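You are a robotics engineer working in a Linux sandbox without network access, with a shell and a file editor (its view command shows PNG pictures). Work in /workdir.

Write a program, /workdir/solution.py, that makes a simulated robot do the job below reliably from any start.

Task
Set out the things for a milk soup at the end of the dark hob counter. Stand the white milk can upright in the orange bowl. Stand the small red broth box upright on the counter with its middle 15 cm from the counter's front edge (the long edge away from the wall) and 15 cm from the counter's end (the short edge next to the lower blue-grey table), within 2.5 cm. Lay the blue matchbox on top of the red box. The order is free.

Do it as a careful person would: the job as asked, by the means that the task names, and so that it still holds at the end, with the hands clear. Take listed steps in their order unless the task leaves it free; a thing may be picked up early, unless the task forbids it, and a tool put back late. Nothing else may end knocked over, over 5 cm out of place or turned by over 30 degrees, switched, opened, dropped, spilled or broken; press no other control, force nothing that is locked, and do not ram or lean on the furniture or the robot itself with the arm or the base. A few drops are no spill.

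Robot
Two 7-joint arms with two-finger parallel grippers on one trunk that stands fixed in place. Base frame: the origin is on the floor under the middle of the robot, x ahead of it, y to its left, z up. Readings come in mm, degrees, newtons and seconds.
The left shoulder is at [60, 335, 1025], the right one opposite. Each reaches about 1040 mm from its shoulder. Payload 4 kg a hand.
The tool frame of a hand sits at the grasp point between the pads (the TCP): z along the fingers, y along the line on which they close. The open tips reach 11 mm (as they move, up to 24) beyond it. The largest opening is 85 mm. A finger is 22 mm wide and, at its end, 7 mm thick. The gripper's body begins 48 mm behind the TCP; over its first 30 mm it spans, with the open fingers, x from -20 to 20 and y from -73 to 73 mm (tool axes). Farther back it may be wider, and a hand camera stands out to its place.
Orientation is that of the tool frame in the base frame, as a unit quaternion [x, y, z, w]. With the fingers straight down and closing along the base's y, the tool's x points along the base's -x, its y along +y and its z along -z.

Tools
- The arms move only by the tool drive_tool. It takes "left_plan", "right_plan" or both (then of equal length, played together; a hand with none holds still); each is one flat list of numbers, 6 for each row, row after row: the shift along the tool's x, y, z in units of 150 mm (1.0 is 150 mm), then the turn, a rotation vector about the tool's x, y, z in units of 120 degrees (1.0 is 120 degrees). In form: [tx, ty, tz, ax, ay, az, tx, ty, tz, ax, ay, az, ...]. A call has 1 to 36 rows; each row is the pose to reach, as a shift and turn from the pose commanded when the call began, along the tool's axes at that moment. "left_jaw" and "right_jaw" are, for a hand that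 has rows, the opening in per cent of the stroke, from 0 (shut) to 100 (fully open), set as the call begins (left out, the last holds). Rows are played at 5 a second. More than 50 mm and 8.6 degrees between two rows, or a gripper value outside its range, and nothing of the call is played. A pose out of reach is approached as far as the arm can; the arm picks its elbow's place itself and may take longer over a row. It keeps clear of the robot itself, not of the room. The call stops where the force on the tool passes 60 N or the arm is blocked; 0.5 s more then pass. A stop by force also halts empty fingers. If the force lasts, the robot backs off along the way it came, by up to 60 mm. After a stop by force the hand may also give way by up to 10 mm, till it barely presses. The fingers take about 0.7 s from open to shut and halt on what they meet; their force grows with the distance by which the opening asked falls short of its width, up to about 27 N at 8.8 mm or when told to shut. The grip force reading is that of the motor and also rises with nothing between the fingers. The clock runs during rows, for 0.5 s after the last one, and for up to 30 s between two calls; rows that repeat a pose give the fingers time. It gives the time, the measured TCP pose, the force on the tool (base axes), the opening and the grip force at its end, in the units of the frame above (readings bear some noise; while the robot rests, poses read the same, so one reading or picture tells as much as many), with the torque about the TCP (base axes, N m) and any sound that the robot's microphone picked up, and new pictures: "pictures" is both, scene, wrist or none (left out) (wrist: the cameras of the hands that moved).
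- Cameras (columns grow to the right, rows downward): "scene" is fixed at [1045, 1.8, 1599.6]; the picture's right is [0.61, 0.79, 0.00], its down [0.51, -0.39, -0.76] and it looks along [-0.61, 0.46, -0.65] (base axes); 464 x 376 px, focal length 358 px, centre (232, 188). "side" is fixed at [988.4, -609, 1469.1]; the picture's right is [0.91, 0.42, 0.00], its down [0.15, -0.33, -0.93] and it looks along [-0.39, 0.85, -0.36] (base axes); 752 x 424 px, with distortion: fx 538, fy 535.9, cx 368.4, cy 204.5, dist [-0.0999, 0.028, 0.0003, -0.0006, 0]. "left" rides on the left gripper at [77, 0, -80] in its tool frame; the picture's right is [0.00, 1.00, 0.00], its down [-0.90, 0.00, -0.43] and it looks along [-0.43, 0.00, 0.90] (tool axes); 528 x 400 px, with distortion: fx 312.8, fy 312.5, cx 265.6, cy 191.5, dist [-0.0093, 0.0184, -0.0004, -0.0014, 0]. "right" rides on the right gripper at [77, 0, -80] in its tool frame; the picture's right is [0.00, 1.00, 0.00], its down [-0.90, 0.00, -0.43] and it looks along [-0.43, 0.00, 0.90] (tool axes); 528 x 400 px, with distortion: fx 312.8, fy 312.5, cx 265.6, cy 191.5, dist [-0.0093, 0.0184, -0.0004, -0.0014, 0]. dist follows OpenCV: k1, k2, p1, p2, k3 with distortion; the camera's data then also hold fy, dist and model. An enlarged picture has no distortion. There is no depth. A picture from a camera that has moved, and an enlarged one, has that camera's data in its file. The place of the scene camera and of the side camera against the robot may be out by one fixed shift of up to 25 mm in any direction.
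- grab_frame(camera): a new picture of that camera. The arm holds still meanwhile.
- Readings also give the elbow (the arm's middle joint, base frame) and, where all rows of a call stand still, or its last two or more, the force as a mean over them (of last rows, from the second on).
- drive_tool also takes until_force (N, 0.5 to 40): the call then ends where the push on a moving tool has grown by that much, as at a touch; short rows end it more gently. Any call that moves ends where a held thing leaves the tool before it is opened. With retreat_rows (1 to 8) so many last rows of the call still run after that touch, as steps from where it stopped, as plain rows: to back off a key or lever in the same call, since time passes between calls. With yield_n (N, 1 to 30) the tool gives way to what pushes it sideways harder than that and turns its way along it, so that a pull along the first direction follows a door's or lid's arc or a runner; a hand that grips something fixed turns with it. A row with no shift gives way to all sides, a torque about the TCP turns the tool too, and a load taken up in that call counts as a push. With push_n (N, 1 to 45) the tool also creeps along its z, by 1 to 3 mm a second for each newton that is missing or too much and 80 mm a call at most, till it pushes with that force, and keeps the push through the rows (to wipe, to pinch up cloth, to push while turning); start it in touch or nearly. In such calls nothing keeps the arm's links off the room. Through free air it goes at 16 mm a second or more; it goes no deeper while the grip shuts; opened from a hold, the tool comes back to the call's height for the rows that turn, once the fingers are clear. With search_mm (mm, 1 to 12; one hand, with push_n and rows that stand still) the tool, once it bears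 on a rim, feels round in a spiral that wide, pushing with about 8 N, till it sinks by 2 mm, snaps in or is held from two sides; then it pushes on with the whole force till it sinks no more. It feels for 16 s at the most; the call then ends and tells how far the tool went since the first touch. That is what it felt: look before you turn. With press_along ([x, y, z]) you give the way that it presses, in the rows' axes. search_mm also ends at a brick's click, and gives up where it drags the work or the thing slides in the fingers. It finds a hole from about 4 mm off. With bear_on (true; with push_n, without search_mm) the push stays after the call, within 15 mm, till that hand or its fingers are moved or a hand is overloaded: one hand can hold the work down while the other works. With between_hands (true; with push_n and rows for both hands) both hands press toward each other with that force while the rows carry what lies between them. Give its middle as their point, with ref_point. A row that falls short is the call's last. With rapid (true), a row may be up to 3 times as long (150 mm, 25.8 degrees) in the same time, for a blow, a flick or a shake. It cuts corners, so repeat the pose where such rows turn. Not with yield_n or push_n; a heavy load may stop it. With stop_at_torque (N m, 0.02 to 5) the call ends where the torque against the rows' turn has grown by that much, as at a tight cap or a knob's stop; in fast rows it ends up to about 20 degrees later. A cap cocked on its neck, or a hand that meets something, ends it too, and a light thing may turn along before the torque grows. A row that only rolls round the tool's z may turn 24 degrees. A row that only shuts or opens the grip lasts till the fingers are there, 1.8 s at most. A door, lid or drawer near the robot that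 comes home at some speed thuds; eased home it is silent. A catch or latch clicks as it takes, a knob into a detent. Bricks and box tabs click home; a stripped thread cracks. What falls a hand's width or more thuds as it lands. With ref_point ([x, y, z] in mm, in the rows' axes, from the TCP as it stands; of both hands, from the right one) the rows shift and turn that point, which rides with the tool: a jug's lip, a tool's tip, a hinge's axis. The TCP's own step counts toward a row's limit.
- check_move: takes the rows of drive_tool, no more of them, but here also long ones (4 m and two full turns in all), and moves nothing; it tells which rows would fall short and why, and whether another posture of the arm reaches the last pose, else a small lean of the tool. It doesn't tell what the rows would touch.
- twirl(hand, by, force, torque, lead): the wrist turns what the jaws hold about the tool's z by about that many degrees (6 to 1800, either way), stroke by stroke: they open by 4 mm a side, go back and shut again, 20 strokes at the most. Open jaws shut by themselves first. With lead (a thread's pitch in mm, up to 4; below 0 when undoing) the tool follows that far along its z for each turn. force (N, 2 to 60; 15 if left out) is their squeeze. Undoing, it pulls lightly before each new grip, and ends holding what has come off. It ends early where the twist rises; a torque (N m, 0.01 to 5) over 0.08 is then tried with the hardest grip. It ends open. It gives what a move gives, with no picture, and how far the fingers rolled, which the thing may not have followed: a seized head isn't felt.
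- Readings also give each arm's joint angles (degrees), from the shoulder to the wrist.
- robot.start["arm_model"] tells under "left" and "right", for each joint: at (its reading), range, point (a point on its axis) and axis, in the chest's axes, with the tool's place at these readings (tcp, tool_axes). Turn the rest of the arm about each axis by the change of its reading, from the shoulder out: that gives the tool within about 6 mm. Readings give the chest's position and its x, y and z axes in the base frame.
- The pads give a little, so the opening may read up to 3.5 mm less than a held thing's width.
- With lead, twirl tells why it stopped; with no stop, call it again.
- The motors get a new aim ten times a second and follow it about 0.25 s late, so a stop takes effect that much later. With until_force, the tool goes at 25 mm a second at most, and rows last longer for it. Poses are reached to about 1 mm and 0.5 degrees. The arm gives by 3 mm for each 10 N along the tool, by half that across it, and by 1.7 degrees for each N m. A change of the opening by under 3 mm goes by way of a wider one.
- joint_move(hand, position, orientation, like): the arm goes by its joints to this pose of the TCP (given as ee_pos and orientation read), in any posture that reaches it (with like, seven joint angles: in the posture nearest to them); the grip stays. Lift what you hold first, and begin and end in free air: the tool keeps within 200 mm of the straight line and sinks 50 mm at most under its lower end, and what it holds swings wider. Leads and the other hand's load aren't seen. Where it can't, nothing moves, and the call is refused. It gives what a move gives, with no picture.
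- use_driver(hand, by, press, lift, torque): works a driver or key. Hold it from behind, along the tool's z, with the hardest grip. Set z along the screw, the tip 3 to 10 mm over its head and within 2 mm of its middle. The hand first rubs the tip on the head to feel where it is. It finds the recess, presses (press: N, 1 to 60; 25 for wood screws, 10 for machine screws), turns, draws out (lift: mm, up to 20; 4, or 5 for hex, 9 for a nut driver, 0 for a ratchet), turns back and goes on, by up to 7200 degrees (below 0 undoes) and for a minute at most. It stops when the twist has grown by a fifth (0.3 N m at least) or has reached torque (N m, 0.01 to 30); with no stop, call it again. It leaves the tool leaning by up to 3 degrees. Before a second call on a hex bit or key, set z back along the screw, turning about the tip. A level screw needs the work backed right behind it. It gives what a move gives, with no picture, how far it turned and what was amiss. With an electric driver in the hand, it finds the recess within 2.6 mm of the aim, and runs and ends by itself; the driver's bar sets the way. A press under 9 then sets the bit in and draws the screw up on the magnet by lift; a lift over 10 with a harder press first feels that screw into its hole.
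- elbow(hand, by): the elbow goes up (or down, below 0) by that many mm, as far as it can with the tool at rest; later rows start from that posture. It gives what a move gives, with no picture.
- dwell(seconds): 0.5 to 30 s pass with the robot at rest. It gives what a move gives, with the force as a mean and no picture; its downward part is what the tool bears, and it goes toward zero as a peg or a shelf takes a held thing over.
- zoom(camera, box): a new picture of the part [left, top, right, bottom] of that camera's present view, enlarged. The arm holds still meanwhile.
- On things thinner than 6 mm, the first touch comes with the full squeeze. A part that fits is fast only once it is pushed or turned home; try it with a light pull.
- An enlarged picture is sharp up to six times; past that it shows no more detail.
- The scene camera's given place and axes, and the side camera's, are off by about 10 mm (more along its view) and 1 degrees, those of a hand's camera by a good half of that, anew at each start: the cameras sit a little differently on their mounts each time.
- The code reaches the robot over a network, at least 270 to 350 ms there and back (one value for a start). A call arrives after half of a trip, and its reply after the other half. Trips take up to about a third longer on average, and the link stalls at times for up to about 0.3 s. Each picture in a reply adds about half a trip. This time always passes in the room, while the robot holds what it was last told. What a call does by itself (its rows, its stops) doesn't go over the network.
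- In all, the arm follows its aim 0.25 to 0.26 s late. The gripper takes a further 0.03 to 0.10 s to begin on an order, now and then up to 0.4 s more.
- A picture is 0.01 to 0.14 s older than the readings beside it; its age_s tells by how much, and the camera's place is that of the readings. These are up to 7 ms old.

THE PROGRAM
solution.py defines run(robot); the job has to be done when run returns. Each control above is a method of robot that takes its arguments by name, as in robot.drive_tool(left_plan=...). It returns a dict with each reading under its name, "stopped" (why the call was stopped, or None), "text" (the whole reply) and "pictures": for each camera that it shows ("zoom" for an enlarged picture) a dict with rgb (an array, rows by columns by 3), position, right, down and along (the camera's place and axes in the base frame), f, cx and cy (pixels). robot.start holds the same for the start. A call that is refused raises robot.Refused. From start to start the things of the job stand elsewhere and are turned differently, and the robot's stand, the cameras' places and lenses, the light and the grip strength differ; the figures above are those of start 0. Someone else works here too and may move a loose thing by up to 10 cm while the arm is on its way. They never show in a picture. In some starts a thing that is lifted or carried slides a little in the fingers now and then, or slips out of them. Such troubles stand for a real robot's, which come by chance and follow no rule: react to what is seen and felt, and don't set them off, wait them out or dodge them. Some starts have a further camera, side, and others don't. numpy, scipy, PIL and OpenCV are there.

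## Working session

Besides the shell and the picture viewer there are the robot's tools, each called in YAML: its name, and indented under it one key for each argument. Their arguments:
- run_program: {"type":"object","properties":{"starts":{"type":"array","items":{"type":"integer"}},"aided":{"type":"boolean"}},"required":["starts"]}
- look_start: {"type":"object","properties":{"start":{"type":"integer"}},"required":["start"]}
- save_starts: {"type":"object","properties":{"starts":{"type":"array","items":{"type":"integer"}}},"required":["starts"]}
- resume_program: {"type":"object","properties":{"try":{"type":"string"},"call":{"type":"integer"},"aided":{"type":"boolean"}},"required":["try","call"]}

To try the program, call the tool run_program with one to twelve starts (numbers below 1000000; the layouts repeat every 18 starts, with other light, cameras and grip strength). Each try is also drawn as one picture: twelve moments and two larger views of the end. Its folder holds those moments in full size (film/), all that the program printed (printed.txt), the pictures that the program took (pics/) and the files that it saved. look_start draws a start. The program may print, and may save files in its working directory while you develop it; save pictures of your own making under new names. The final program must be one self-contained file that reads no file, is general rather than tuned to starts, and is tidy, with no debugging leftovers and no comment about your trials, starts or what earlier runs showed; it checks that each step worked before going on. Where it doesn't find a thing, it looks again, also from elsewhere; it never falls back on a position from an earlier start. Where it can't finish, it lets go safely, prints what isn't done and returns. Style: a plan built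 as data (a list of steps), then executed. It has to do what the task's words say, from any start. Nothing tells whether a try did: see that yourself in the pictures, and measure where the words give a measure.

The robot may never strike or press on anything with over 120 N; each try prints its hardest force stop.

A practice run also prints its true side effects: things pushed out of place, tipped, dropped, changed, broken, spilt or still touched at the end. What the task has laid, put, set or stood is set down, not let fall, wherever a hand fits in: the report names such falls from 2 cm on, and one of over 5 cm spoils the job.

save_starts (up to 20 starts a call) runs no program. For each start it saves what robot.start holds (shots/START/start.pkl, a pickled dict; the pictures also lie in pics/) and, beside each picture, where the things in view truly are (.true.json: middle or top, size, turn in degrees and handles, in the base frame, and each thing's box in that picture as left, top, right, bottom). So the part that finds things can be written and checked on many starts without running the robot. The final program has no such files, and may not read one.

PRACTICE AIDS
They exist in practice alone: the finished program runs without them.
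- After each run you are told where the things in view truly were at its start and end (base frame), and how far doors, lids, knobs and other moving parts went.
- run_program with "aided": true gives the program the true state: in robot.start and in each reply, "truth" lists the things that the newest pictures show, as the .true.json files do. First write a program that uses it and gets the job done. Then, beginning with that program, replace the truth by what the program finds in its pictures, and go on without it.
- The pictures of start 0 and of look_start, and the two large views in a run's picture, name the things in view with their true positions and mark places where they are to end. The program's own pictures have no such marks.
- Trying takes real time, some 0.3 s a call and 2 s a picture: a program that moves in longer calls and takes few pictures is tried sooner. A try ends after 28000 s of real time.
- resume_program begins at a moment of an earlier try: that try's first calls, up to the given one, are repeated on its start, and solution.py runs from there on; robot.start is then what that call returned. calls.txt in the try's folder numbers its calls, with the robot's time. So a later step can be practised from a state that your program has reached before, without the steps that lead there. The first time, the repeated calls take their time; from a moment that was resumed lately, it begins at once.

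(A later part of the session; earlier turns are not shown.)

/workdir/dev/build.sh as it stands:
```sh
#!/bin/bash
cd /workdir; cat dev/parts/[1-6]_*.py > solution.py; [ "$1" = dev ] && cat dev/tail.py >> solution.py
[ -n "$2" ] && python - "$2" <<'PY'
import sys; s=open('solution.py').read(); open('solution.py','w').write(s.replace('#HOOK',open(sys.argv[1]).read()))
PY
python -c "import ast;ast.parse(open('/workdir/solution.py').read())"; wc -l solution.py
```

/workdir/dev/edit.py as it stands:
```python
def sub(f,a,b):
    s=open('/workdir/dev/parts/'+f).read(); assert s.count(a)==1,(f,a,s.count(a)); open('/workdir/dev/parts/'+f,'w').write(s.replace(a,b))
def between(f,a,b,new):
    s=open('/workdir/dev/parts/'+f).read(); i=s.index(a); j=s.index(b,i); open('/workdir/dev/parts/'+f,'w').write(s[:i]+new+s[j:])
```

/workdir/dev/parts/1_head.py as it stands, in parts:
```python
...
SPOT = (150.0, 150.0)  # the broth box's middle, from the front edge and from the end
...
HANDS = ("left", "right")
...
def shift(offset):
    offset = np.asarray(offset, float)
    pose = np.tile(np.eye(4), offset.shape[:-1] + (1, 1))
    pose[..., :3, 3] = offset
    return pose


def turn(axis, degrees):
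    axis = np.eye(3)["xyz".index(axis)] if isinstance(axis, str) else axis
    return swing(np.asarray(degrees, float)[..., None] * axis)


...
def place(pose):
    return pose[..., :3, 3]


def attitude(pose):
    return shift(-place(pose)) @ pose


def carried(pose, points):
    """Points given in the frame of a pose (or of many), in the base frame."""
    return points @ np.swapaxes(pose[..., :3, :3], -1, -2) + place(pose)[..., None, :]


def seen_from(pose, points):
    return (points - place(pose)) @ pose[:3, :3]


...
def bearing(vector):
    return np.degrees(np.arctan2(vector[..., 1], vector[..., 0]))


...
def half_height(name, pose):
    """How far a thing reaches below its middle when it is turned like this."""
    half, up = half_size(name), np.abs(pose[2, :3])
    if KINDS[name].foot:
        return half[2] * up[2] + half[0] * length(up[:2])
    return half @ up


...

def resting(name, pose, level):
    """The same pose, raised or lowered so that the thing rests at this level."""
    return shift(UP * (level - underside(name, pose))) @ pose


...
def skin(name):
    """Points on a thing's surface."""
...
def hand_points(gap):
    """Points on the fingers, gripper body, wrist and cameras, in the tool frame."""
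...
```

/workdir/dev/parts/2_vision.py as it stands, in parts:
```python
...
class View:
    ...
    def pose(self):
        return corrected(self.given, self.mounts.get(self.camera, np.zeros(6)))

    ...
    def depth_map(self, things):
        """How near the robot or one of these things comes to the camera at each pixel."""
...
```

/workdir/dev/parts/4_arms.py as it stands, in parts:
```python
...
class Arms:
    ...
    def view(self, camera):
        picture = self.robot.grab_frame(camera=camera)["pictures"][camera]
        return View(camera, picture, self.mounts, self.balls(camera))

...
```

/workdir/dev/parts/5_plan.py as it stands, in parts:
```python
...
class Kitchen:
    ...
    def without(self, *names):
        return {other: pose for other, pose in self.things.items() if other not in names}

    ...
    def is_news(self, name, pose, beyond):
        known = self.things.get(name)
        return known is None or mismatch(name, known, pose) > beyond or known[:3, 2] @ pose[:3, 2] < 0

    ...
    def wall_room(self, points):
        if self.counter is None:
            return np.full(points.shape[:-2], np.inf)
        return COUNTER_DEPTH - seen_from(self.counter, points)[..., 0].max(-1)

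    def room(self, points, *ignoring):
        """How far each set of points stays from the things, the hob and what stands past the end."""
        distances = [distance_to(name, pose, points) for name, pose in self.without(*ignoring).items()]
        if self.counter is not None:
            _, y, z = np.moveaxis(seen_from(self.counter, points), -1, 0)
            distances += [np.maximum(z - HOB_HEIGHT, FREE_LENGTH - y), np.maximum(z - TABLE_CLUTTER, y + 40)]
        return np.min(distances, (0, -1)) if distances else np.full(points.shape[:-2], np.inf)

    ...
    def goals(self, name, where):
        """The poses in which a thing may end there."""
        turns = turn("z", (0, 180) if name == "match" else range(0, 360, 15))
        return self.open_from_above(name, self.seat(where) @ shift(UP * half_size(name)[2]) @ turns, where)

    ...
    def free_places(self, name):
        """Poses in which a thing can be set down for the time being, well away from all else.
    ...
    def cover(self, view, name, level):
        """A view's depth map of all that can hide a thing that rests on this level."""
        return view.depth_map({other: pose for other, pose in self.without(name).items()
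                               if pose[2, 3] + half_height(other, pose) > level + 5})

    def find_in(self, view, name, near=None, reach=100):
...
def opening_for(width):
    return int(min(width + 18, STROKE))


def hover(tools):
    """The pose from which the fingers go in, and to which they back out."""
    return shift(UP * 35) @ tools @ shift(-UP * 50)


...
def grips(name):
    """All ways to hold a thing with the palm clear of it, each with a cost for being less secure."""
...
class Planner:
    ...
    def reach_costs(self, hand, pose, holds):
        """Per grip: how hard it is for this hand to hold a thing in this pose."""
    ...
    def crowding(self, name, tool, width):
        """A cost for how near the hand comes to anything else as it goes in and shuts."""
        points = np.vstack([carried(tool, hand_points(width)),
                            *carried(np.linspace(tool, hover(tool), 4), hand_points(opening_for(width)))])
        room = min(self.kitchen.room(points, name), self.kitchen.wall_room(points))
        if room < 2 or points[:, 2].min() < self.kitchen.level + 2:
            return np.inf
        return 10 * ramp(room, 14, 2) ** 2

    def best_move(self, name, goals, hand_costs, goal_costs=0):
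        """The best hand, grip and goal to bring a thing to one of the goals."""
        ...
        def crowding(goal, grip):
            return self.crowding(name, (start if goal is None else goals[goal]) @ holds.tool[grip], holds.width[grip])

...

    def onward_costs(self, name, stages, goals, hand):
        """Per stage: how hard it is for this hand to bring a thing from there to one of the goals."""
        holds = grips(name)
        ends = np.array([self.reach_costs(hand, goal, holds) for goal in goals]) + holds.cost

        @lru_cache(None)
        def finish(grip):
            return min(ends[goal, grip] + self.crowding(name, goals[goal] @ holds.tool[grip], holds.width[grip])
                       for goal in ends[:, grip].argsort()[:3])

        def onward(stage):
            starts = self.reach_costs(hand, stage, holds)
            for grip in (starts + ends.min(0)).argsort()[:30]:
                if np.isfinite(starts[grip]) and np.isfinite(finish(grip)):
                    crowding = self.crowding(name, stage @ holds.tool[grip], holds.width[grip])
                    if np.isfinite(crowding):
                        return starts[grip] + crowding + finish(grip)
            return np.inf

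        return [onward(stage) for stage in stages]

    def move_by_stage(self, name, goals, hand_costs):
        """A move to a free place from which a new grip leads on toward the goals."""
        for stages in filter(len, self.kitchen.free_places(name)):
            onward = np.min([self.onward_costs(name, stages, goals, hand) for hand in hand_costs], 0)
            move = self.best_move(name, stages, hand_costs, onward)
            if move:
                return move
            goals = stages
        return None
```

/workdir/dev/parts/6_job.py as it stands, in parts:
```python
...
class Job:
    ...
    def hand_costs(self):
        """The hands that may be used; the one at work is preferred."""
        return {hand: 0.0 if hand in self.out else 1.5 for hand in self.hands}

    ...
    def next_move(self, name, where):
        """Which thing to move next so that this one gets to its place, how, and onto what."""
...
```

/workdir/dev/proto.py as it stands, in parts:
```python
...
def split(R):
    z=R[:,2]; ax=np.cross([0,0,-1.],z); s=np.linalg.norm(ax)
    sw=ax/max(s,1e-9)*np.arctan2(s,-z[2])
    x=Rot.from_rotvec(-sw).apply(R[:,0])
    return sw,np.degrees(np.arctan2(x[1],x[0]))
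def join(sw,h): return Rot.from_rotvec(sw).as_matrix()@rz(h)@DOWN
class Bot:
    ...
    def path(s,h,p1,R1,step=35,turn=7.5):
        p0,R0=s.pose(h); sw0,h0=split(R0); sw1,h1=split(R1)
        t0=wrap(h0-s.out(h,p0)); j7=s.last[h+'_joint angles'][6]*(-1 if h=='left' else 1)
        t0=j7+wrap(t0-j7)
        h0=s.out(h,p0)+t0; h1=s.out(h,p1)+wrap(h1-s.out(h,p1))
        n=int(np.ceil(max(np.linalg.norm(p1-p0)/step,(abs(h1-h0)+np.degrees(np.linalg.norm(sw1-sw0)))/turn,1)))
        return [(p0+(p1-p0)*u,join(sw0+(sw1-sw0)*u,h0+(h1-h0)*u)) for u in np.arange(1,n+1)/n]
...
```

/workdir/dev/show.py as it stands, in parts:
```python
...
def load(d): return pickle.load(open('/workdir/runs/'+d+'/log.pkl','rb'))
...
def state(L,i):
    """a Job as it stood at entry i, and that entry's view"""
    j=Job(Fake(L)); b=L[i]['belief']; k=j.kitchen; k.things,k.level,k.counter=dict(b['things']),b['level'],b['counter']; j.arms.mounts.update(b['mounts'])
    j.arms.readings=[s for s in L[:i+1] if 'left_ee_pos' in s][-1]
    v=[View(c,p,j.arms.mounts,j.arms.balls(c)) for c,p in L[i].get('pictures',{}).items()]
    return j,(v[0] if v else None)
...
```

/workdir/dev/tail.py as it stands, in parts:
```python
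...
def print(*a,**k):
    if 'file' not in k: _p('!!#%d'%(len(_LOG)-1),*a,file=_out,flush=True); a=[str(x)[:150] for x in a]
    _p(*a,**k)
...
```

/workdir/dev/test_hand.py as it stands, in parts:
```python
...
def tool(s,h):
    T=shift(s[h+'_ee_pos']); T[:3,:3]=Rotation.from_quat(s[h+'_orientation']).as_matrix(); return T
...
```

```bash
cd /workdir && cat > /tmp/dbg1.py <<'E'
import sys; sys.path.insert(0,'/workdir/dev')
from show import *
np.set_printoptions(precision=1,suppress=True,linewidth=200)
L=load('028_start451797')
for i in (139,160,179,198,217,295,314):
    j,_=state(L,i); k=j.kitchen; p=j.planner; j.out=['left']
    P=k.things['match']; print('#',i,'at',seen_from(k.counter,place(P)),'heading %.1f'%bearing(P[:3,0]),'level',k.level, 'z',P[2,3]-k.level)
    G=k.free_places('match'); print([len(g) for g in G])
    holds=grips('match'); goals=k.goals('match','broth')
    on=np.min([p.onward_costs('match',G[1],G[0],h) for h in HANDS],0); print(' half-turned stages with a way on',np.isfinite(on).sum())
    for h in HANDS:
        c=p.reach_costs(h,P,holds); e=np.array([p.reach_costs(h,g,holds) for g in G[1]])
        both=np.isfinite(c+e); both2=np.isfinite(c+e+on[:,None])
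        cr=np.array([p.crowding('match',P@holds.tool[g],holds.width[g]) for g in np.where(both.any(0))[0]])
        print('  ',h,'picks',np.isfinite(c).sum(),'pairs',both.sum(),both2.sum(),'grips',both.any(0).sum(),'uncrowded',np.isfinite(cr).sum(), 'onward from here',p.onward_costs('match',[P],G[1],h))
E
python /tmp/dbg1.py
```

```text
# 139 at [166.9 208.5   8. ] heading 148.9 level 899.9306235743746 z 8.0
[60, 120, 60]
 half-turned stages with a way on 26
   left picks 230 pairs 175 52 grips 8 uncrowded 0 onward from here [inf]
   right picks 377 pairs 86 0 grips 4 uncrowded 0 onward from here [inf]
# 160 at [ 98.8 371.5   8. ] heading 178.3 level 899.9306235743746 z 8.0
[60, 120, 60]
 half-turned stages with a way on 26
   left picks 368 pairs 213 60 grips 10 uncrowded 4 onward from here [inf]
   right picks 348 pairs 169 8 grips 7 uncrowded 7 onward from here [np.float64(10.818146923637704)]
# 179 at [100.5 370.    8. ] heading 177.8 level 899.9306235743746 z 8.0
[60, 120, 60]
 half-turned stages with a way on 26
   left picks 368 pairs 213 60 grips 10 uncrowded 4 onward from here [inf]
   right picks 347 pairs 169 8 grips 7 uncrowded 7 onward from here [np.float64(10.816934287101928)]
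# 198 at [100.8 369.8   8. ] heading 178.3 level 899.9306235743746 z 8.0
[60, 120, 60]
 half-turned stages with a way on 26
   left picks 368 pairs 213 60 grips 10 uncrowded 4 onward from here [inf]
   right picks 348 pairs 169 8 grips 7 uncrowded 7 onward from here [np.float64(10.820307416586296)]
# 217 at [100.  369.2   8. ] heading 177.8 level 899.9306235743746 z 8.0
[60, 120, 60]
 half-turned stages with a way on 26
   left picks 368 pairs 213 60 grips 10 uncrowded 4 onward from here [inf]
   right picks 348 pairs 169 8 grips 7 uncrowded 7 onward from here [np.float64(10.818919992222497)]
# 295 at [ 99.8 370.8   8. ] heading 175.2 level 899.9306235743746 z 8.0
[60, 120, 60]
 half-turned stages with a way on 26
   left picks 364 pairs 213 60 grips 10 uncrowded 4 onward from here [inf]
   right picks 351 pairs 169 8 grips 7 uncrowded 7 onward from here [np.float64(11.261644626665376)]
# 314 at [168.5 369.5   8. ] heading 115.2 level 899.9306235743746 z 8.0
[60, 120, 60]
 half-turned stages with a way on 26
   left picks 360 pairs 213 60 grips 10 uncrowded 10 onward from here [np.float64(10.947113636624152)]
   right picks 293 pairs 65 0 grips 3 uncrowded 3 onward from here [np.float64(41.102087034663036)]
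```

```bash
cd /workdir && cat > dev/test_stage.py <<'E'
"""number of moves the planner needs from odd poses (no robot)"""
import sys,time; sys.path.insert(0,'/workdir/dev')
from show import *
np.set_printoptions(precision=0,suppress=True,linewidth=200)
rng=np.random.default_rng(int(sys.argv[1])); res={}
for d in sorted(glob.glob('/workdir/runs/02[78]_*')):
    L=load(d.split('/')[-1]); first=[i for i,r in enumerate(L) if 'pick' in r['stack']][0]
    for name,where,atts in (('match','broth',[turn('x',180),turn('x',90),np.eye(4)]),('broth','spot',[turn('x',90),turn('y',90)]),('can','bowl',[turn('y',90),turn('x',180)])):
        for a,att in enumerate(atts):
            j,_=state(L,len(L)-1 if name=='match' else first); k=j.kitchen
            if name=='broth': k.things['can']=k.goals('can','bowl')[0]
            for _ in range(500):
                c=seen_from(k.counter,place(k.things[where])) if where!='spot' else np.r_[SPOT,0]
                xy=c[:2]+rng.uniform(-190,190,2)
                P=resting(name,k.counter@shift((*xy,0))@turn('z',rng.uniform(0,360))@att,k.level)
                if xy.min()>45 and xy[1]<410 and k.room(carried(P,skin(name)),name)>12: break
            k.things[name]=P; j.out=[]; n=0; t=time.time()
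            while n<10:
                goals=k.goals(name,where)
                if not len(goals): n=-2; break
                m=j.planner.best_move(name,goals,j.hand_costs()); n+=1
                if m: break
                m=j.planner.move_by_stage(name,goals,j.hand_costs())
                if not m: n=-1; break
                k.things[name]=shift(np.r_[rng.normal(0,1.5,2),0]+place(m.goal))@turn('z',rng.normal(0,2))@attitude(m.goal); j.out=[m.hand]
            res.setdefault((name,a),[]).append(n)
            if n<0 or n>4: print(d[-10:],name,a,n,xy,'room %.0f'%k.room(carried(P,skin(name)),name),flush=True)
for key,v in res.items(): print(key,v)
E
time timeout 570 python dev/test_stage.py 1
```

```text
tart156836 can 0 -1 [468. 184.] room 38
tart369757 can 0 -1 [700. 190.] room 46
tart501235 can 0 -1 [485. 125.] room 60
tart534387 can 0 -1 [530. 214.] room 63
tart115230 can 0 -1 [494. 186.] room 21
tart445870 can 0 -1 [518. 247.] room 27
('match', 0) [2, 2, 4, 2, 2, 2, 2, 2, 2, 2, 2, 2, 2, 2, 2, 2, 4, 3]
('match', 1) [1, 2, 2, 1, 2, 1, 1, 1, 1, 1, 1, 2, 1, 1, 1, 1, 2, 2]
('match', 2) [1, 1, 1, 1, 1, 1, 1, 1, 1, 1, 1, 1, 1, 1, 1, 1, 1, 1]
('broth', 0) [1, 1, 2, 2, 1, 2, 1, 1, 1, 1, 2, 2, 2, 1, 1, 1, 1, 2]
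('broth', 1) [1, 1, 1, 1, 2, 2, 1, 1, 1, 2, 1, 1, 1, 1, 2, 1, 2, 1]
('can', 0) [1, -1, 1, 1, -1, -1, -1, 2, 2, -1, 1, 2, -1, 1, 1, 1, 1, 1]
('can', 1) [2, 2, 2, 2, 2, 2, 2, 2, 2, 2, 2, 2, 2, 2, 2, 2, 2, 2]
real	4m29.389s
user	4m28.285s
sys	0m0.503s
```

```bash
cd /workdir/dev && python - <<'E'
from edit import *
sub('5_plan.py','''    def onward_costs(self, name, stages, goals, hand):
        """Per stage: how hard it is for this hand to bring a thing from there to one of the goals."""
        holds = grips(name)
        ends = np.array([self.reach_costs(hand, goal, holds) for goal in goals]) + holds.cost
''','''    def onward_costs(self, name, stages, goals, goal_costs, hand):
        """Per stage: how hard it is for this hand to bring a thing from there to one of the goals."""
        holds = grips(name)
        ends = np.array([self.reach_costs(hand, goal, holds) for goal in goals]) + holds.cost + goal_costs[:, None]
''')
sub('5_plan.py','''        for stages in filter(len, self.kitchen.free_places(name)):
            onward = np.min([self.onward_costs(name, stages, goals, hand) for hand in hand_costs], 0)
            move = self.best_move(name, stages, hand_costs, onward)
''','''        costs = np.zeros(len(goals))
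        for stages in filter(len, self.kitchen.free_places(name)):
            costs = np.min([self.onward_costs(name, stages, goals, costs, hand) for hand in hand_costs], 0)
            futile = [0 if self.kitchen.is_news(name, stage, 8) else np.inf for stage in stages]
            move = self.best_move(name, stages, hand_costs, costs + futile)
''')
E
cd /workdir && cat > /tmp/dbg2.py <<'E'
import sys; sys.path.insert(0,'/workdir/dev')
from show import *
np.set_printoptions(precision=1,suppress=True,linewidth=200)
L=load('028_start451797')
for i in (139,160):
    j,_=state(L,i); k=j.kitchen; p=j.planner; j.out=['left']
    for n in range(6):
        t,m,onto=j.next_move('match','broth'); print(i,n,m.hand,m.width,seen_from(k.counter,place(m.goal)),m.goal[2,2].round(1),onto)
        if onto: break
        k.things['match']=m.goal
E
python /tmp/dbg2.py; (timeout 500 python dev/test_stage.py 1 > /tmp/s1.txt &  timeout 500 python dev/test_stage.py 2 > /tmp/s2.txt; wait); cat /tmp/s1.txt /tmp/s2.txt
```

```text
139 0 right 55 [170. 370.   8.] -1.0 None
139 1 left 55 [100. 300.  18.] 0.0 None
139 2 left 55 [147.8 151.   58. ] 1.0 broth
160 0 left 36 [170. 370.   8.] -1.0 None
160 1 left 55 [100. 300.  18.] 0.0 None
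160 2 left 55 [147.8 150.5  58. ] 1.0 broth
tart156836 can 0 -1 [468. 184.] room 38
tart369757 can 0 -1 [700. 190.] room 46
tart501235 can 0 -1 [485. 125.] room 60
tart534387 can 0 -1 [530. 214.] room 63
tart115230 can 0 -1 [494. 186.] room 21
tart445870 can 0 -1 [518. 247.] room 27
('match', 0) [2, 2, 4, 2, 2, 2, 2, 2, 2, 2, 2, 2, 2, 2, 2, 2, 2, 3]
('match', 1) [1, 2, 2, 1, 2, 1, 1, 1, 1, 1, 1, 2, 1, 1, 1, 1, 2, 2]
('match', 2) [1, 1, 1, 1, 1, 1, 1, 1, 1, 1, 1, 1, 1, 1, 1, 1, 1, 1]
('broth', 0) [1, 1, 2, 2, 1, 2, 1, 1, 1, 1, 2, 2, 2, 1, 1, 1, 1, 1]
('broth', 1) [1, 1, 1, 1, 2, 2, 1, 1, 1, 2, 1, 1, 1, 1, 2, 1, 1, 1]
('can', 0) [1, -1, 1, 1, -1, -1, -1, 2, 2, -1, 1, 2, -1, 1, 1, 1, 2, 2]
('can', 1) [2, 2, 2, 2, 2, 2, 2, 2, 2, 2, 2, 2, 2, 2, 2, 2, 2, 2]
tart369757 can 0 -1 [695. 311.] room 55
tart369757 can 1 -1 [642. 365.] room 14
tart501235 can 0 -1 [489. 185.] room 45
tart686528 can 0 -1 [372. 102.] room 14
start99006 can 0 -1 [481. 250.] room 15
('match', 0) [2, 2, 4, 2, 2, 3, 2, 2, 3, 2, 2, 2, 2, 3, 3, 2, 3, 3]
('match', 1) [1, 1, 2, 3, 2, 1, 2, 1, 1, 1, 2, 1, 2, 2, 1, 1, 1, 1]
('match', 2) [1, 1, 1, 1, 1, 1, 1, 1, 1, 1, 1, 1, 1, 1, 1, 1, 1, 1]
('broth', 0) [1, 1, 2, 1, 1, 1, 1, 1, 1, 1, 1, 1, 1, 1, 1, 2, 1, 1]
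('broth', 1) [1, 1, 2, 2, 1, 1, 2, 1, 1, 1, 1, 1, 1, 1, 1, 1, 1, 1]
('can', 0) [2, 1, 1, 1, -1, -1, 1, -1, -1, 2, 1, 2, 2, 1, 2, 2, 2, 1]
('can', 1) [2, 2, 2, 2, -1, 2, 2, 2, 3, 2, 2, 2, 3, 2, 2, 3, 2, 3]
```

```bash
cd /workdir/dev && grep -n "half_height(other, pose)\|def underside" parts/*.py && python - <<'E'
from edit import *
sub('5_plan.py','''        """A cost for how near the hand comes to anything else as it goes in and shuts."""
        points = np.vstack([carried(tool, hand_points(width)),
                            *carried(np.linspace(tool, hover(tool), 4), hand_points(opening_for(width)))])
        room = min(self.kitchen.room(points, name), self.kitchen.wall_room(points))
        if room < 2 or points[:, 2].min() < self.kitchen.level + 2:
''','''        """A cost for how near the hand comes to anything else as it goes in and shuts, unless it stays above that."""
        points = np.vstack([carried(tool, hand_points(width)),
                            *carried(np.linspace(tool, hover(tool), 4), hand_points(opening_for(width)))])
        lowest = points[:, 2].min()
        beneath = [other for other, pose in self.kitchen.things.items() if topside(other, pose) < lowest - 3]
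        room = min(self.kitchen.room(points, name, *beneath), self.kitchen.wall_room(points))
        if room < 2 or lowest < self.kitchen.level + 2:
''')
sub('5_plan.py','''        return view.depth_map({other: pose for other, pose in self.without(name).items()
                               if pose[2, 3] + half_height(other, pose) > level + 5})
''','''        return view.depth_map({other: pose for other, pose in self.without(name).items()
                               if topside(other, pose) > level + 5})
''')
sub('1_head.py','''def resting(name, pose, level):''','''def topside(name, pose):
    return pose[2, 3] + half_height(name, pose)


def resting(name, pose, level):''')
E
cd /workdir && cat > /tmp/dbg3.py <<'E'
import sys; sys.path.insert(0,'/workdir/dev')
from show import *
np.set_printoptions(precision=1,suppress=True,linewidth=200)
for d in sorted(glob.glob('/workdir/runs/02[78]_*')):
    L=load(d.split('/')[-1]); out=[l for l in open(d+'/out.txt') if 'best_move' in l and 'None' not in l]; seen=set()
    for l in out:
        i=int(l.split()[0][1:]); name=l.split()[3]
        if name in seen: continue
        seen.add(name); j,_=state(L,i+1); j.out=[L[i]['call'][1]['camera']]
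        t,m,onto=j.next_move(name,{'can':'bowl','broth':'spot','match':'broth'}[name])
        P=j.kitchen.things[name]@m.tool; Q=m.goal@m.tool
        pts=carried(Q,hand_points(opening_for(m.width)))
        print(d[-6:],' '.join(l.split()[3:]).split('strain')[0].ljust(56),'->',m.hand,m.width,'tilt %.0f'%np.degrees(np.arctan2(P[2,0],-P[2,2])),place(m.tool),'room at goal %.0f'%j.kitchen.room(pts,name))
E
python /tmp/dbg3.py | sort -k2,2 -s
```

```text
parts/1_head.py:152:def underside(name, pose):
parts/5_plan.py:128:                               if pose[2, 3] + half_height(other, pose) > level + 5})
115758 broth left w30 tilt -0>-0 off [ 0. -0. 3.]               -> left 30 tilt -0 [ 0. -0.  3.] room at goal 87
156836 broth right w30 tilt 30>30 off [3. 0. 5.2]               -> right 30 tilt 30 [3.  0.  5.2] room at goal 58
181049 broth left w30 tilt 10>10 off [-3.9 0. 22.2]             -> left 30 tilt 10 [-3.9  0.  22.2] room at goal 14
368428 broth left w30 tilt -0>-0 off [ 0. -0. 19.5]             -> left 30 tilt -0 [ 0.  -0.  19.5] room at goal 74
369757 broth left w30 tilt 20>20 off [-1.5 0. 4.2]              -> left 30 tilt 20 [-1.5  0.   4.2] room at goal 124
501235 broth right w30 tilt 10>10 off [-0.8 0. 4.4]             -> right 30 tilt 10 [-0.8  0.   4.4] room at goal 29
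534387 broth right w30 tilt 30>30 off [-3. 0. 5.2]              -> right 30 tilt 30 [-3.   0.   5.2] room at goal 58
686528 broth right w30 tilt 30>30 off [-18.8 0. 32.5]           -> right 30 tilt 30 [-18.8   0.   32.5] room at goal 53
t99006 broth right w30 tilt 30>30 off [-3. 0. 5.2]              -> right 30 tilt 30 [-3.   0.   5.2] room at goal 124
115230 broth left w30 tilt -0>-0 off [-0. 0. 16.5]              -> left 30 tilt -0 [-0.   0.  16.5] room at goal 70
213332 broth left w30 tilt -0>-0 off [-0. 0. 9.]                -> left 30 tilt -0 [-0.  0.  9.] room at goal 23
242347 broth right w30 tilt 20>20 off [-1.5 0. 4.2]             -> right 30 tilt 20 [-1.5  0.   4.2] room at goal 26
445870 broth left w30 tilt 20>20 off [-1.5 0. 4.2]              -> left 30 tilt 20 [-1.5  0.   4.2] room at goal 96
447767 broth right w30 tilt 20>20 off [-8.7 0. 24. ]            -> right 30 tilt 20 [-8.7  0.  24. ] room at goal 66
451797 broth right w30 tilt 30>30 off [11.3 0. 19.5]            -> right 30 tilt 30 [11.3  0.  19.5] room at goal 48
456023 broth right w30 tilt 10>10 off [-0.8 0. 4.4]             -> right 30 tilt 10 [-0.8  0.   4.4] room at goal 58
715750 broth right w30 tilt 20>20 off [-1.5 0. 4.2]             -> right 30 tilt 20 [-1.5  0.   4.2] room at goal 41
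717345 broth left w30 tilt 10>10 off [-3.4 0. 19.2]             -> left 30 tilt 10 [-3.4  0.  19.2] room at goal 80
115758 can left w74 tilt 45>45 off [-1.8 -1.1 22.1]             -> left 74 tilt 45 [-1.8 -1.1 22.1] room at goal 16
156836 can right w74 tilt 52>52 off [-2.1 -1.2 25.8]            -> right 74 tilt 52 [-2.1 -1.2 25.8] room at goal 17
181049 can right w74 tilt 60>60 off [-2.6 0. 25.5]              -> right 74 tilt 60 [-2.6  0.  25.5] room at goal 15
368428 can left w74 tilt 45>45 off [-1.8 1.1 22.1]              -> left 74 tilt 45 [-1.8  1.1 22.1] room at goal 16
369757 can left w74 tilt 52>52 off [-1.2 2.1 25.8]              -> left 74 tilt 52 [-1.2  2.1 25.8] room at goal 17
501235 can right w74 tilt 45>45 off [-2. -0.5 22.1]             -> right 74 tilt 45 [-2.  -0.5 22.1] room at goal 16
534387 can right w74 tilt 52>52 off [-2.1 -1.2 25.8]            -> right 74 tilt 52 [-2.1 -1.2 25.8] room at goal 17
686528 can right w74 tilt 30>30 off [-1.5 0. 18.6]              -> right 74 tilt 30 [-1.5  0.  18.6] room at goal 15
t99006 can right w74 tilt 52>52 off [-2.1 -1.2 25.8]            -> right 74 tilt 52 [-2.1 -1.2 25.8] room at goal 17
115230 can left w74 tilt 45>45 off [-2.1 0. 22.1]               -> left 74 tilt 45 [-2.1  0.  22.1] room at goal 16
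213332 can right w74 tilt 45>45 off [-2. -0.5 22.1]             -> right 74 tilt 45 [-2.  -0.5 22.1] room at goal 16
242347 can right w74 tilt 30>30 off [-1.4 -0.4 18.6]            -> right 74 tilt 30 [-1.4 -0.4 18.6] room at goal 15
445870 can right w74 tilt 60>60 off [-2.2 -1.3 25.5]            -> right 74 tilt 60 [-2.2 -1.3 25.5] room at goal 15
447767 can right w74 tilt 30>30 off [-1.4 -0.4 18.6]            -> right 74 tilt 30 [-1.4 -0.4 18.6] room at goal 15
451797 can right w74 tilt 38>38 off [-1.8 0.5 26.4]             -> right 74 tilt 38 [-1.8  0.5 26.4] room at goal 18
456023 can right w74 tilt 45>45 off [-2.1 0. 22.1]              -> right 74 tilt 45 [-2.1  0.  22.1] room at goal 16
715750 can left w74 tilt 45>45 off [-1.5 1.5 22.1]              -> left 74 tilt 45 [-1.5  1.5 22.1] room at goal 16
717345 can left w74 tilt 60>60 off [-2.6 0. 25.5]               -> left 74 tilt 60 [-2.6  0.  25.5] room at goal 15
115758 match left w36 tilt -0>-0 off [ 0. -0. 24.]              -> left 36 tilt -0 [ 0.  -0.  19.5] room at goal 14
156836 match right w55 tilt 10>10 off [ 0. 3.9 22.2]            -> right 55 tilt 10 [ 0.   3.1 17.7] room at goal 9
181049 match right w55 tilt 10>10 off [-0. -3.9 22.2]           -> right 55 tilt 10 [-0.  -3.1 17.7] room at goal 9
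368428 match right w55 tilt 20>20 off [ 0. 7.7 21.1]            -> right 55 tilt 20 [ 0.   6.7 18.3] room at goal 8
369757 match left w36 tilt 10>10 off [ 4.4 0. 25.1]             -> left 36 tilt 10 [ 3.6  0.  20.7] room at goal 14
501235 match right w36 tilt -0>-0 off [ 0. -0. 24.]             -> right 36 tilt -0 [ 0.  -0.  19.5] room at goal 14
534387 match right w36 tilt -0>-0 off [-0. 0. 24.]              -> left 36 tilt 20 [-7.7  0.  21.1] room at goal 13
686528 match right w36 tilt -0>-0 off [ 0. -0. 24.]             -> right 36 tilt -0 [ 0.  -0.  19.5] room at goal 14
t99006 match right w36 tilt 10>10 off [-4.4 0. 25.1]            -> right 36 tilt 20 [-7.7  0.  21.1] room at goal 13
115230 match right w36 tilt -0>-0 off [ 0. -0. 24.]             -> right 36 tilt -0 [ 0.  -0.  19.5] room at goal 14
213332 match right w36 tilt 10>10 off [-4.4 0. 25.1]            -> right 36 tilt 10 [-3.6  0.  20.7] room at goal 14
242347 match right w36 tilt -0>-0 off [ 0. -0. 24.]             -> right 36 tilt -0 [ 0.  -0.  19.5] room at goal 14
445870 match left w36 tilt 10>10 off [-4.4 0. 25.1]             -> left 36 tilt 10 [-3.6  0.  20.7] room at goal 14
447767 match right w36 tilt -0>-0 off [ 0. -0. 24.]             -> right 36 tilt -0 [ 0.  -0.  19.5] room at goal 14
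451797 match right w36 tilt -0>-0 off [ 0. -0. 24.]             -> left 36 tilt 10 [-3.6  0.  20.7] room at goal 14
456023 match right w36 tilt -0>-0 off [ 0. -0. 24.]             -> right 36 tilt -0 [ 0.  -0.  19.5] room at goal 14
715750 match left w36 tilt -0>-0 off [-0. 0. 24.]               -> left 36 tilt -0 [-0.   0.  19.5] room at goal 14
717345 match right w36 tilt 10>10 off [-4.4 0. 25.1]            -> right 36 tilt 10 [-3.6  0.  20.7] room at goal 14
```

```bash
cd /workdir && dev/build.sh && python - <<'E'
import ast,re,collections
s=open('solution.py').read(); t=ast.parse(s)
print('long lines',[i+1 for i,l in enumerate(s.splitlines()) if len(l)>120])
words=collections.Counter(re.findall(r'[A-Za-z_]\w*',s))
names=set()
for n in ast.walk(t):
    if isinstance(n,(ast.FunctionDef,ast.ClassDef)): names.add(n.name)
    if isinstance(n,ast.Name) and isinstance(n.ctx,ast.Store): names.add(n.id)
    if isinstance(n,ast.Attribute) and isinstance(n.ctx,ast.Store): names.add(n.attr)
print('used once',[n for n in names if words[n]<2])
for f in ast.walk(t):
    if isinstance(f,ast.FunctionDef):
        st={n.id for n in ast.walk(f) if isinstance(n,ast.Name) and isinstance(n.ctx,ast.Store)}|{a.arg for a in f.args.args}
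        ld={n.id for n in ast.walk(f) if isinstance(n,ast.Name) and isinstance(n.ctx,ast.Load)}
        if st-ld-{'_','self'}: print(f.name,st-ld)
E
cat dev/parts/3_corner.py; dev/build.sh dev dev/hook_all.py; cat dev/hook_all.py
```

```text
1569 solution.py
long lines []
used once []


# ---------------------------------------------------------------- the counter's corner

MAP_CELL, MAP_CELLS = 3.0, 520
MAP_MIDDLE = np.array([550.0, 0.0, 0.0])
GOOD_SUPPORT = 0.3
ROBOT_FRONT = 240.0  # no counter can begin nearer to the robot's middle than this


def map_frame(yaw, level):
    """The pose of the first cell of a square map of the work area that is turned by yaw."""
    half = MAP_CELL * (MAP_CELLS - 1) / 2
    return shift(MAP_MIDDLE + UP * level) @ turn("z", yaw) @ shift((-half, -half, 0))


def map_cells():
    steps = np.arange(MAP_CELLS) * MAP_CELL
    return np.dstack([*np.meshgrid(steps, steps), np.zeros((MAP_CELLS, MAP_CELLS))])


def edge_map(view, level, things):
    """Per cell: the doubled direction of the edge that a view shows there, and whether it is seen."""
    pixels, depth = view.project(carried(map_frame(0, level), map_cells()))
    nearest = view.sample(view.depth_map(things), pixels, cv2.INTER_NEAREST)
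    seen = np.float32(ndimage.binary_erosion(nearest > depth, iterations=2))
    top = view.sample(cv2.GaussianBlur(view.logs, (0, 0), 1.2 if view.camera in HANDS else 0.7), pixels)
    return np.moveaxis(edge_directions(top, 0.8, 0.03), 2, 0) * seen, seen


def best_corner(views, level, things):
    """The counter frame whose two edges the views agree on best, and each edge's support from 0 to 1.

    Edges of the floor, the table or the robot lie lower, so different views put them in different cells.
    The counter is bare, so an edge counts less if another one runs along inside it.
    """
    sums = squares = count = 0
    for view in views:
        direction, seen = edge_map(view, level, things)
        sums, squares, count = sums + direction, squares + direction[:, None] * direction, count + seen
    pairs = count * (count - 0.9)  # a view paired with itself counts a tenth
    agreement = (sums[:, None] * sums - 0.9 * squares) / np.maximum(pairs, 0.1)
    trust = pairs / (pairs + 1)
    cells, run = map_cells(), int(FREE_LENGTH / MAP_CELL)
    places = np.array([place(pose) for pose in things.values()])

    def along(values, axis):
        return ndimage.uniform_filter1d(values, run, axis, mode="constant", origin=-(run // 2))

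    def innermost(lines, axis):
        inward = ndimage.maximum_filter1d(np.roll(lines, -6, axis), 55, axis, mode="constant", origin=-27)
        return lines - inward.clip(0)

    def judge(yaw):
        frame, doubled = map_frame(yaw, level), np.float32(turn("z", 2 * yaw)[:2, 0])
        to_map = (np.linalg.inv(map_frame(0, level)) @ frame)[:2, [0, 1, 3]] / (1, 1, MAP_CELL)
        agreed = np.einsum("i,j,ij...", doubled, doubled, agreement).clip(0)
        layers = np.dstack([agreed * np.sign(np.einsum("i,i...", doubled, sums)), trust])
        edges, weight = cv2.split(cv2.warpAffine(layers, to_map, trust.shape, flags=cv2.WARP_INVERSE_MAP | 1))
        front, end = (along(((sign * edges).clip(0) - 0.1) * weight, axis) for axis, sign in enumerate((1, -1)))
        inside = seen_from(frame, places)[:, :2]
        lowest = np.maximum(inside.max(0) - (COUNTER_DEPTH + 40, FREE_LENGTH + 120),
                            (seen_from(frame, np.zeros(3))[0] + ROBOT_FRONT, -np.inf))
        possible = ((cells[..., :2] > lowest) & (cells[..., :2] < inside.min(0))).all(2)
        scores = np.where(possible, innermost(front, 1) + innermost(end, 0), -9)
        best = np.unravel_index(scores.argmax(), scores.shape)
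        support = [0.1 + line[best] / max(along(weight, axis)[best], 0.25) for axis, line in enumerate((front, end))]
        return scores[best], frame @ shift(cells[best]), support

    rough = max((judge(yaw)[0], yaw) for yaw in np.arange(-90, 90, 1.5))[1]
    return max((judge(rough + more) for more in np.arange(-1, 1.1, 0.25)), key=lambda found: found[0])[1:]
1671 solution.py
import os as _os
_S=int(_os.getcwd().split('start')[-1]); _MODE=_S//1000
def _to(self,name,rests):
    k,p=self.kitchen,self.planner
    self.locate(name); old=k.things[name]
    pts=[q for q in k.counter_places(range(120,480,40),range(120,400,40)) if length((q-place(old))[:2])<200]; pts.sort(key=lambda q:-min(k.room((q+UP*30)[None],name),110)+length(q-place(old))/10); pts=pts[:8]
    rs=np.random.RandomState(_S); rs.shuffle(pts)
    goals=np.array([resting(name,shift(q)@turn('z',h)@rest,k.level) for q in pts[:5] for h in range(0,360,30) for rest in rests])
    m=p.best_move(name,goals,self.hand_costs(),rs.rand(len(goals))*4)
    if not m: _d('no mess possible'); return old
    self.transfer(name,m,None); self.set_by_hand.clear(); self.clear_hands(); _d('---- messed',name); return old
def _mess(self):
    k=self.kitchen
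    if _MODE==41: _to(self,'match',turn('x',(90,-90))); _to(self,'match',[turn('x',180)]); k.things['match']=k.things['match']@turn('x',180)
    if _MODE==42: _to(self,'can',[turn('y',90),turn('y',-90)]); k.things['can']=resting('can',shift(place(k.things['can'])),k.level)
    if _MODE==43: k.things['broth']=_to(self,'broth',turn('x',(90,-90)))
    if _MODE==49: k.things['broth']=_to(self,'broth',turn('y',(90,-90)))
Job.mess=_mess; PREPARATION.append(('mess',))
# open the fingers on the way, this far from the goal
_DROP={44:('can',170),45:('can',20),46:('match',25),47:('broth',60),48:('can',70),50:('can',45),51:('can',90)}.get(_MODE); _bo=Job.bring_over
def _bring(self,goal):
    global _DROP
    L=self.load; hand=L.hand
    if not _DROP or L.name!=_DROP[0]: return _bo(self,goal)
    final=k_goal[0]
    path=self.planner.route(hand,goal@L.tool,L)
    path=np.array([np.interp(np.linspace(0,len(path)-1,200),range(len(path)),c) for c in path.T]).T
    c=place(from_state(path)@np.linalg.inv(L.tool)); near=length((c-place(final))[:,:2])<_DROP[1]
    if not near.any(): return _bo(self,goal)
    n=max(np.argmax(near),2); d=_DROP[1]; _DROP=None
    self.arms.drive(hand,path[:n+1],20); self.check_load(); self.arms.set_jaws(hand,85); self.arms.move(hand,shift(UP*60)@self.arms.pose(hand),20); self.arms.set_jaws(hand,0); _d('---- dropped',L.name,d); raise Setback('dropped on purpose')
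Job.bring_over=_bring
k_goal=[None]; _tr=Job.transfer
def _transfer(self,name,move,where): k_goal[0]=move.goal; return _tr(self,name,move,where)
Job.transfer=_transfer
```

run_program:
  starts: [41003,41008,41013,43002,46004,451797,456023,115230,534387]
  aided: true

```text
start 41003: the program ran to its end; ended at 718 s after 246 calls; force stops 0; side effects: none; picture: runs/029_start41003/film.png
truly, at the start (base frame, mm): evaporated milk can middle [819.0, -119.0, 950.0], turned -15.0 degrees; melamine bowl middle [608.0, -45.0, 931.0], turned -81.0 degrees; broth cube box middle [560.0, 72.0, 925.0], turned 180.0 degrees; hob counter end top top [620.0, -70.0, 900.0], turned 180.0 degrees; safety match box middle [392.0, 45.0, 908.0], turned -17.0 degrees
truly, at the end (base frame, mm): evaporated milk can middle [607.0, -46.0, 954.0], turned -31.0 degrees; melamine bowl middle [607.0, -45.0, 931.0], turned -81.0 degrees; broth cube box middle [483.0, -148.0, 925.0], turned -105.0 degrees; hob counter end top top [620.0, -70.0, 900.0], turned 180.0 degrees; safety match box middle [481.0, -148.0, 958.0], turned -105.0 degrees; far hob left knob middle [570.0, 588.0, 917.0], turned to 0.0 degrees (shut 0.0, open 160.0); far hob right knob middle [570.0, 491.0, 917.0], turned to 0.0 degrees (shut 0.0, open 160.0); utensil caddy middle [430.0, -670.0, 790.0], turned 180.0 degrees
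truly, parts that move: far hob right knob turns from 0 (shut) to 160 (open) degrees: 0 at the start, 0 to 0 on the way, 0 at the end; far hob left knob turns from 0 (shut) to 160 (open) degrees: 0 at the start, 0 to 0 on the way, 0 at the end
Setback in put can bowl: the white milk can has moved
Done: the can stands in the bowl, the broth box on its spot and the matchbox lies on top.

start 41008: the program ran to its end; ended at 620 s after 206 calls; force stops 0; side effects: none; picture: runs/029_start41008/film.png
truly, at the start (base frame, mm): evaporated milk can middle [860.0, 89.0, 950.0], turned 43.0 degrees; melamine bowl middle [673.0, 23.0, 931.0], turned -44.0 degrees; broth cube box middle [541.0, 214.0, 925.0], turned 180.0 degrees; hob counter end top top [620.0, 30.0, 900.0], turned 180.0 degrees; safety match box middle [430.0, 235.0, 908.0], turned 180.0 degrees
truly, at the end (base frame, mm): evaporated milk can middle [673.0, 22.0, 954.0], turned 73.0 degrees; melamine bowl middle [673.0, 23.0, 931.0], turned -44.0 degrees; broth cube box middle [483.0, -51.0, 925.0], turned 135.0 degrees; hob counter end top top [620.0, 30.0, 900.0], turned 180.0 degrees; safety match box middle [483.0, -51.0, 958.0], turned -45.0 degrees; far hob right knob middle [570.0, 591.0, 917.0], turned to 0.0 degrees (shut 0.0, open 160.0); far hob left knob middle [570.0, 688.0, 917.0], turned to 0.0 degrees (shut 0.0, open 160.0); utensil caddy middle [430.0, -570.0, 790.0], turned 180.0 degrees; mesh food cover middle [740.0, -630.0, 868.0], turned 180.0 degrees
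truly, parts that move: far hob right knob turns from 0 (shut) to 160 (open) degrees: 0 at the start, 0 to 0 on the way, 0 at the end; far hob left knob turns from 0 (shut) to 160 (open) degrees: 0 at the start, 0 to 0 on the way, 0 at the end
Done: the can stands in the bowl, the broth box on its spot and the matchbox lies on top.

start 41013: the program ran to its end; ended at 722 s after 251 calls; force stops 0; side effects: none; picture: runs/029_start41013/film.png
truly, at the start (base frame, mm): evaporated milk can middle [887.0, 18.0, 950.0], turned -28.0 degrees; melamine bowl middle [725.0, -148.0, 931.0], turned -15.0 degrees; broth cube box middle [572.0, 149.0, 925.0], turned 180.0 degrees; hob counter end top top [670.0, -20.0, 900.0], turned 180.0 degrees; safety match box middle [455.0, 145.0, 908.0], turned 64.0 degrees
truly, at the end (base frame, mm): evaporated milk can middle [724.0, -148.0, 954.0], turned -88.0 degrees; melamine bowl middle [725.0, -148.0, 931.0], turned -15.0 degrees; broth cube box middle [530.0, -98.0, 925.0], turned 135.0 degrees; hob counter end top top [670.0, -20.0, 900.0], turned 180.0 degrees; safety match box middle [531.0, -97.0, 958.0], turned -44.0 degrees; utensil caddy middle [480.0, -620.0, 790.0], turned 180.0 degrees
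truly, parts that move: far hob right knob turns from 0 (shut) to 160 (open) degrees: 0 at the start, 0 to 0 on the way, 0 at the end; far hob left knob turns from 0 (shut) to 160 (open) degrees: 0 at the start, 0 to 0 on the way, 0 at the end
Done: the can stands in the bowl, the broth box on its spot and the matchbox lies on top.

start 43002: the program ran to its end; ended at 573 s after 189 calls; force stops 0; side effects: none; picture: runs/029_start43002/film.png
truly, at the start (base frame, mm): evaporated milk can middle [864.0, 567.0, 950.0], turned -55.0 degrees; melamine bowl middle [710.0, 434.0, 931.0], turned -79.0 degrees; broth cube box middle [539.0, 569.0, 925.0], turned -135.0 degrees; hob counter end top top [523.0, 424.0, 900.0], turned -135.0 degrees; safety match box middle [462.0, 525.0, 908.0], turned -85.0 degrees
truly, at the end (base frame, mm): evaporated milk can middle [709.0, 432.0, 954.0], turned -115.0 degrees; melamine bowl middle [710.0, 433.0, 931.0], turned -79.0 degrees; broth cube box middle [479.0, 271.0, 925.0], turned -165.0 degrees; hob counter end top top [523.0, 424.0, 900.0], turned -135.0 degrees; safety match box middle [478.0, 270.0, 958.0], turned -164.0 degrees; agar powder box middle [645.0, 716.0, 950.0], turned -135.0 degrees; wok turner middle [681.0, 747.0, 1492.0], turned -45.0 degrees
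truly, parts that move: far hob right knob turns from 0 (shut) to 160 (open) degrees: 0 at the start, 0 to 0 on the way, 0 at the end
Setback in mess: the red broth box has moved
Done: the can stands in the bowl, the broth box on its spot and the matchbox lies on top.

start 46004: the program ran to its end; ended at 627 s after 195 calls; force stops 0; side effects: matches tipped; matches was dropped, not set down; picture: runs/029_start46004/film.png
truly, at the start (base frame, mm): evaporated milk can middle [865.0, -31.0, 950.0], turned -102.0 degrees; melamine bowl middle [625.0, -54.0, 931.0], turned -113.0 degrees; broth cube box middle [598.0, 174.0, 925.0], turned 180.0 degrees; hob counter end top top [620.0, 30.0, 900.0], turned 180.0 degrees; safety match box middle [444.0, 146.0, 908.0], turned -143.0 degrees
truly, at the end (base frame, mm): 
truly, parts that move: far hob right knob turns from 0 (shut) to 160 (open) degrees: 0 at the start, 0 to 0 on the way, 0 at the end; far hob left knob turns from 0 (shut) to 160 (open) degrees: 0 at the start, 0 to 0 on the way, 0 at the end
Setback in put can bowl: the white milk can slid in the fingers
Setback in put match broth: dropped on purpose
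Setback in put match broth: there is no safe way to take the blue matchbox
Setback in put match broth: there is no safe way to take the blue matchbox
Setback in put match broth: there is no safe way to take the blue matchbox
Setback in put match broth: there is no safe way to take the blue matchbox
Setback in put match broth: there is no safe way to take the blue matchbox
Setback in put match broth: there is no safe way to take the blue matchbox
Setback in put match broth: there is no safe way to take the blue matchbox
Not done: put match broth

start 451797: the program ran to its end; ended at 485 s after 162 calls; force stops 0; side effects: none; picture: runs/029_start451797/film.png
truly, at the start (base frame, mm): evaporated milk can middle [848.0, -253.0, 950.0], turned 119.0 degrees; melamine bowl middle [624.0, -77.0, 931.0], turned -106.0 degrees; broth cube box middle [687.0, 62.0, 925.0], turned 180.0 degrees; hob counter end top top [620.0, -70.0, 900.0], turned 180.0 degrees; safety match box middle [513.0, 57.0, 908.0], turned 28.0 degrees
truly, at the end (base frame, mm): evaporated milk can middle [622.0, -76.0, 954.0], turned 158.0 degrees; melamine bowl middle [622.0, -76.0, 931.0], turned -106.0 degrees; broth cube box middle [484.0, -148.0, 925.0], turned 150.0 degrees; hob counter end top top [620.0, -70.0, 900.0], turned 180.0 degrees; safety match box middle [483.0, -148.0, 958.0], turned -31.0 degrees; far hob left knob middle [570.0, 588.0, 917.0], turned to 0.0 degrees (shut 0.0, open 160.0); far hob right knob middle [570.0, 491.0, 917.0], turned to 0.0 degrees (shut 0.0, open 160.0); utensil caddy middle [430.0, -670.0, 790.0], turned 180.0 degrees
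truly, parts that move: far hob right knob turns from 0 (shut) to 160 (open) degrees: 0 at the start, 0 to 0 on the way, 0 at the end; far hob left knob turns from 0 (shut) to 160 (open) degrees: 0 at the start, 0 to 0 on the way, 0 at the end
Setback in put can bowl: the white milk can has moved
Done: the can stands in the bowl, the broth box on its spot and the matchbox lies on top.

start 456023: the program ran to its end; ended at 569 s after 196 calls; force stops 0; side effects: none; picture: runs/029_start456023/film.png
truly, at the start (base frame, mm): evaporated milk can middle [861.0, -127.0, 950.0], turned -3.0 degrees; melamine bowl middle [652.0, -178.0, 931.0], turned -66.0 degrees; broth cube box middle [548.0, 28.0, 925.0], turned 180.0 degrees; hob counter end top top [620.0, -70.0, 900.0], turned 180.0 degrees; safety match box middle [397.0, 8.0, 908.0], turned 159.0 degrees
truly, at the end (base frame, mm): evaporated milk can middle [654.0, -176.0, 954.0], turned 14.0 degrees; melamine bowl middle [654.0, -177.0, 931.0], turned -66.0 degrees; broth cube box middle [482.0, -150.0, 925.0], turned -150.0 degrees; hob counter end top top [620.0, -70.0, 900.0], turned 180.0 degrees; safety match box middle [482.0, -150.0, 958.0], turned -150.0 degrees; far hob left knob middle [570.0, 588.0, 917.0], turned to 0.0 degrees (shut 0.0, open 160.0); far hob right knob middle [570.0, 491.0, 917.0], turned to 0.0 degrees (shut 0.0, open 160.0); utensil caddy middle [430.0, -670.0, 790.0], turned 180.0 degrees
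truly, parts that move: far hob right knob turns from 0 (shut) to 160 (open) degrees: 0 at the start, 0 to 0 on the way, 0 at the end; far hob left knob turns from 0 (shut) to 160 (open) degrees: 0 at the start, 0 to 0 on the way, 0 at the end
Setback in put can bowl: the white milk can slid in the fingers
Setback in put can bowl: the white milk can slid in the fingers
Done: the can stands in the bowl, the broth box on its spot and the matchbox lies on top.

start 115230: the program ran to its end; ended at 478 s after 157 calls; force stops 0; side effects: none; picture: runs/029_start115230/film.png
truly, at the start (base frame, mm): evaporated milk can middle [851.0, 63.0, 950.0], turned 57.0 degrees; melamine bowl middle [694.0, -94.0, 931.0], turned -8.0 degrees; broth cube box middle [591.0, 153.0, 925.0], turned 180.0 degrees; hob counter end top top [620.0, 30.0, 900.0], turned 180.0 degrees; safety match box middle [403.0, 146.0, 908.0], turned 137.0 degrees; agar powder box middle [744.0, 150.0, 950.0], turned 180.0 degrees
truly, at the end (base frame, mm): evaporated milk can middle [693.0, -93.0, 954.0], turned -2.0 degrees; melamine bowl middle [693.0, -94.0, 931.0], turned -8.0 degrees; broth cube box middle [481.0, -49.0, 925.0], turned 135.0 degrees; hob counter end top top [620.0, 30.0, 900.0], turned 180.0 degrees; safety match box middle [481.0, -50.0, 958.0], turned -45.0 degrees; far hob right knob middle [570.0, 591.0, 917.0], turned to 0.0 degrees (shut 0.0, open 160.0); far hob left knob middle [570.0, 688.0, 917.0], turned to 0.0 degrees (shut 0.0, open 160.0); utensil caddy middle [430.0, -570.0, 790.0], turned 180.0 degrees; mesh food cover middle [740.0, -630.0, 868.0], turned 180.0 degrees
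truly, parts that move: far hob right knob turns from 0 (shut) to 160 (open) degrees: 0 at the start, 0 to 0 on the way, 0 at the end; far hob left knob turns from 0 (shut) to 160 (open) degrees: 0 at the start, 0 to 0 on the way, 0 at the end
Setback in put can bowl: the white milk can has moved
Done: the can stands in the bowl, the broth box on its spot and the matchbox lies on top.

start 534387: the program ran to its end; ended at 442 s after 148 calls; force stops 0; side effects: none; picture: runs/029_start534387/film.png
truly, at the start (base frame, mm): evaporated milk can middle [928.0, -210.0, 950.0], turned -100.0 degrees; melamine bowl middle [705.0, -219.0, 931.0], turned 43.0 degrees; broth cube box middle [684.0, 31.0, 925.0], turned 180.0 degrees; hob counter end top top [620.0, -70.0, 900.0], turned 180.0 degrees; safety match box middle [516.0, 60.0, 908.0], turned 126.0 degrees
truly, at the end (base frame, mm): evaporated milk can middle [704.0, -219.0, 954.0], turned -145.0 degrees; melamine bowl middle [705.0, -219.0, 931.0], turned 43.0 degrees; broth cube box middle [483.0, -149.0, 925.0], turned -105.0 degrees; hob counter end top top [620.0, -70.0, 900.0], turned 180.0 degrees; safety match box middle [483.0, -149.0, 958.0], turned 75.0 degrees; far hob left knob middle [570.0, 588.0, 917.0], turned to 0.0 degrees (shut 0.0, open 160.0); far hob right knob middle [570.0, 491.0, 917.0], turned to 0.0 degrees (shut 0.0, open 160.0); utensil caddy middle [430.0, -670.0, 790.0], turned 180.0 degrees
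truly, parts that move: far hob right knob turns from 0 (shut) to 160 (open) degrees: 0 at the start, 0 to 0 on the way, 0 at the end; far hob left knob turns from 0 (shut) to 160 (open) degrees: 0 at the start, 0 to 0 on the way, 0 at the end
Done: the can stands in the bowl, the broth box on its spot and the matchbox lies on top.
```

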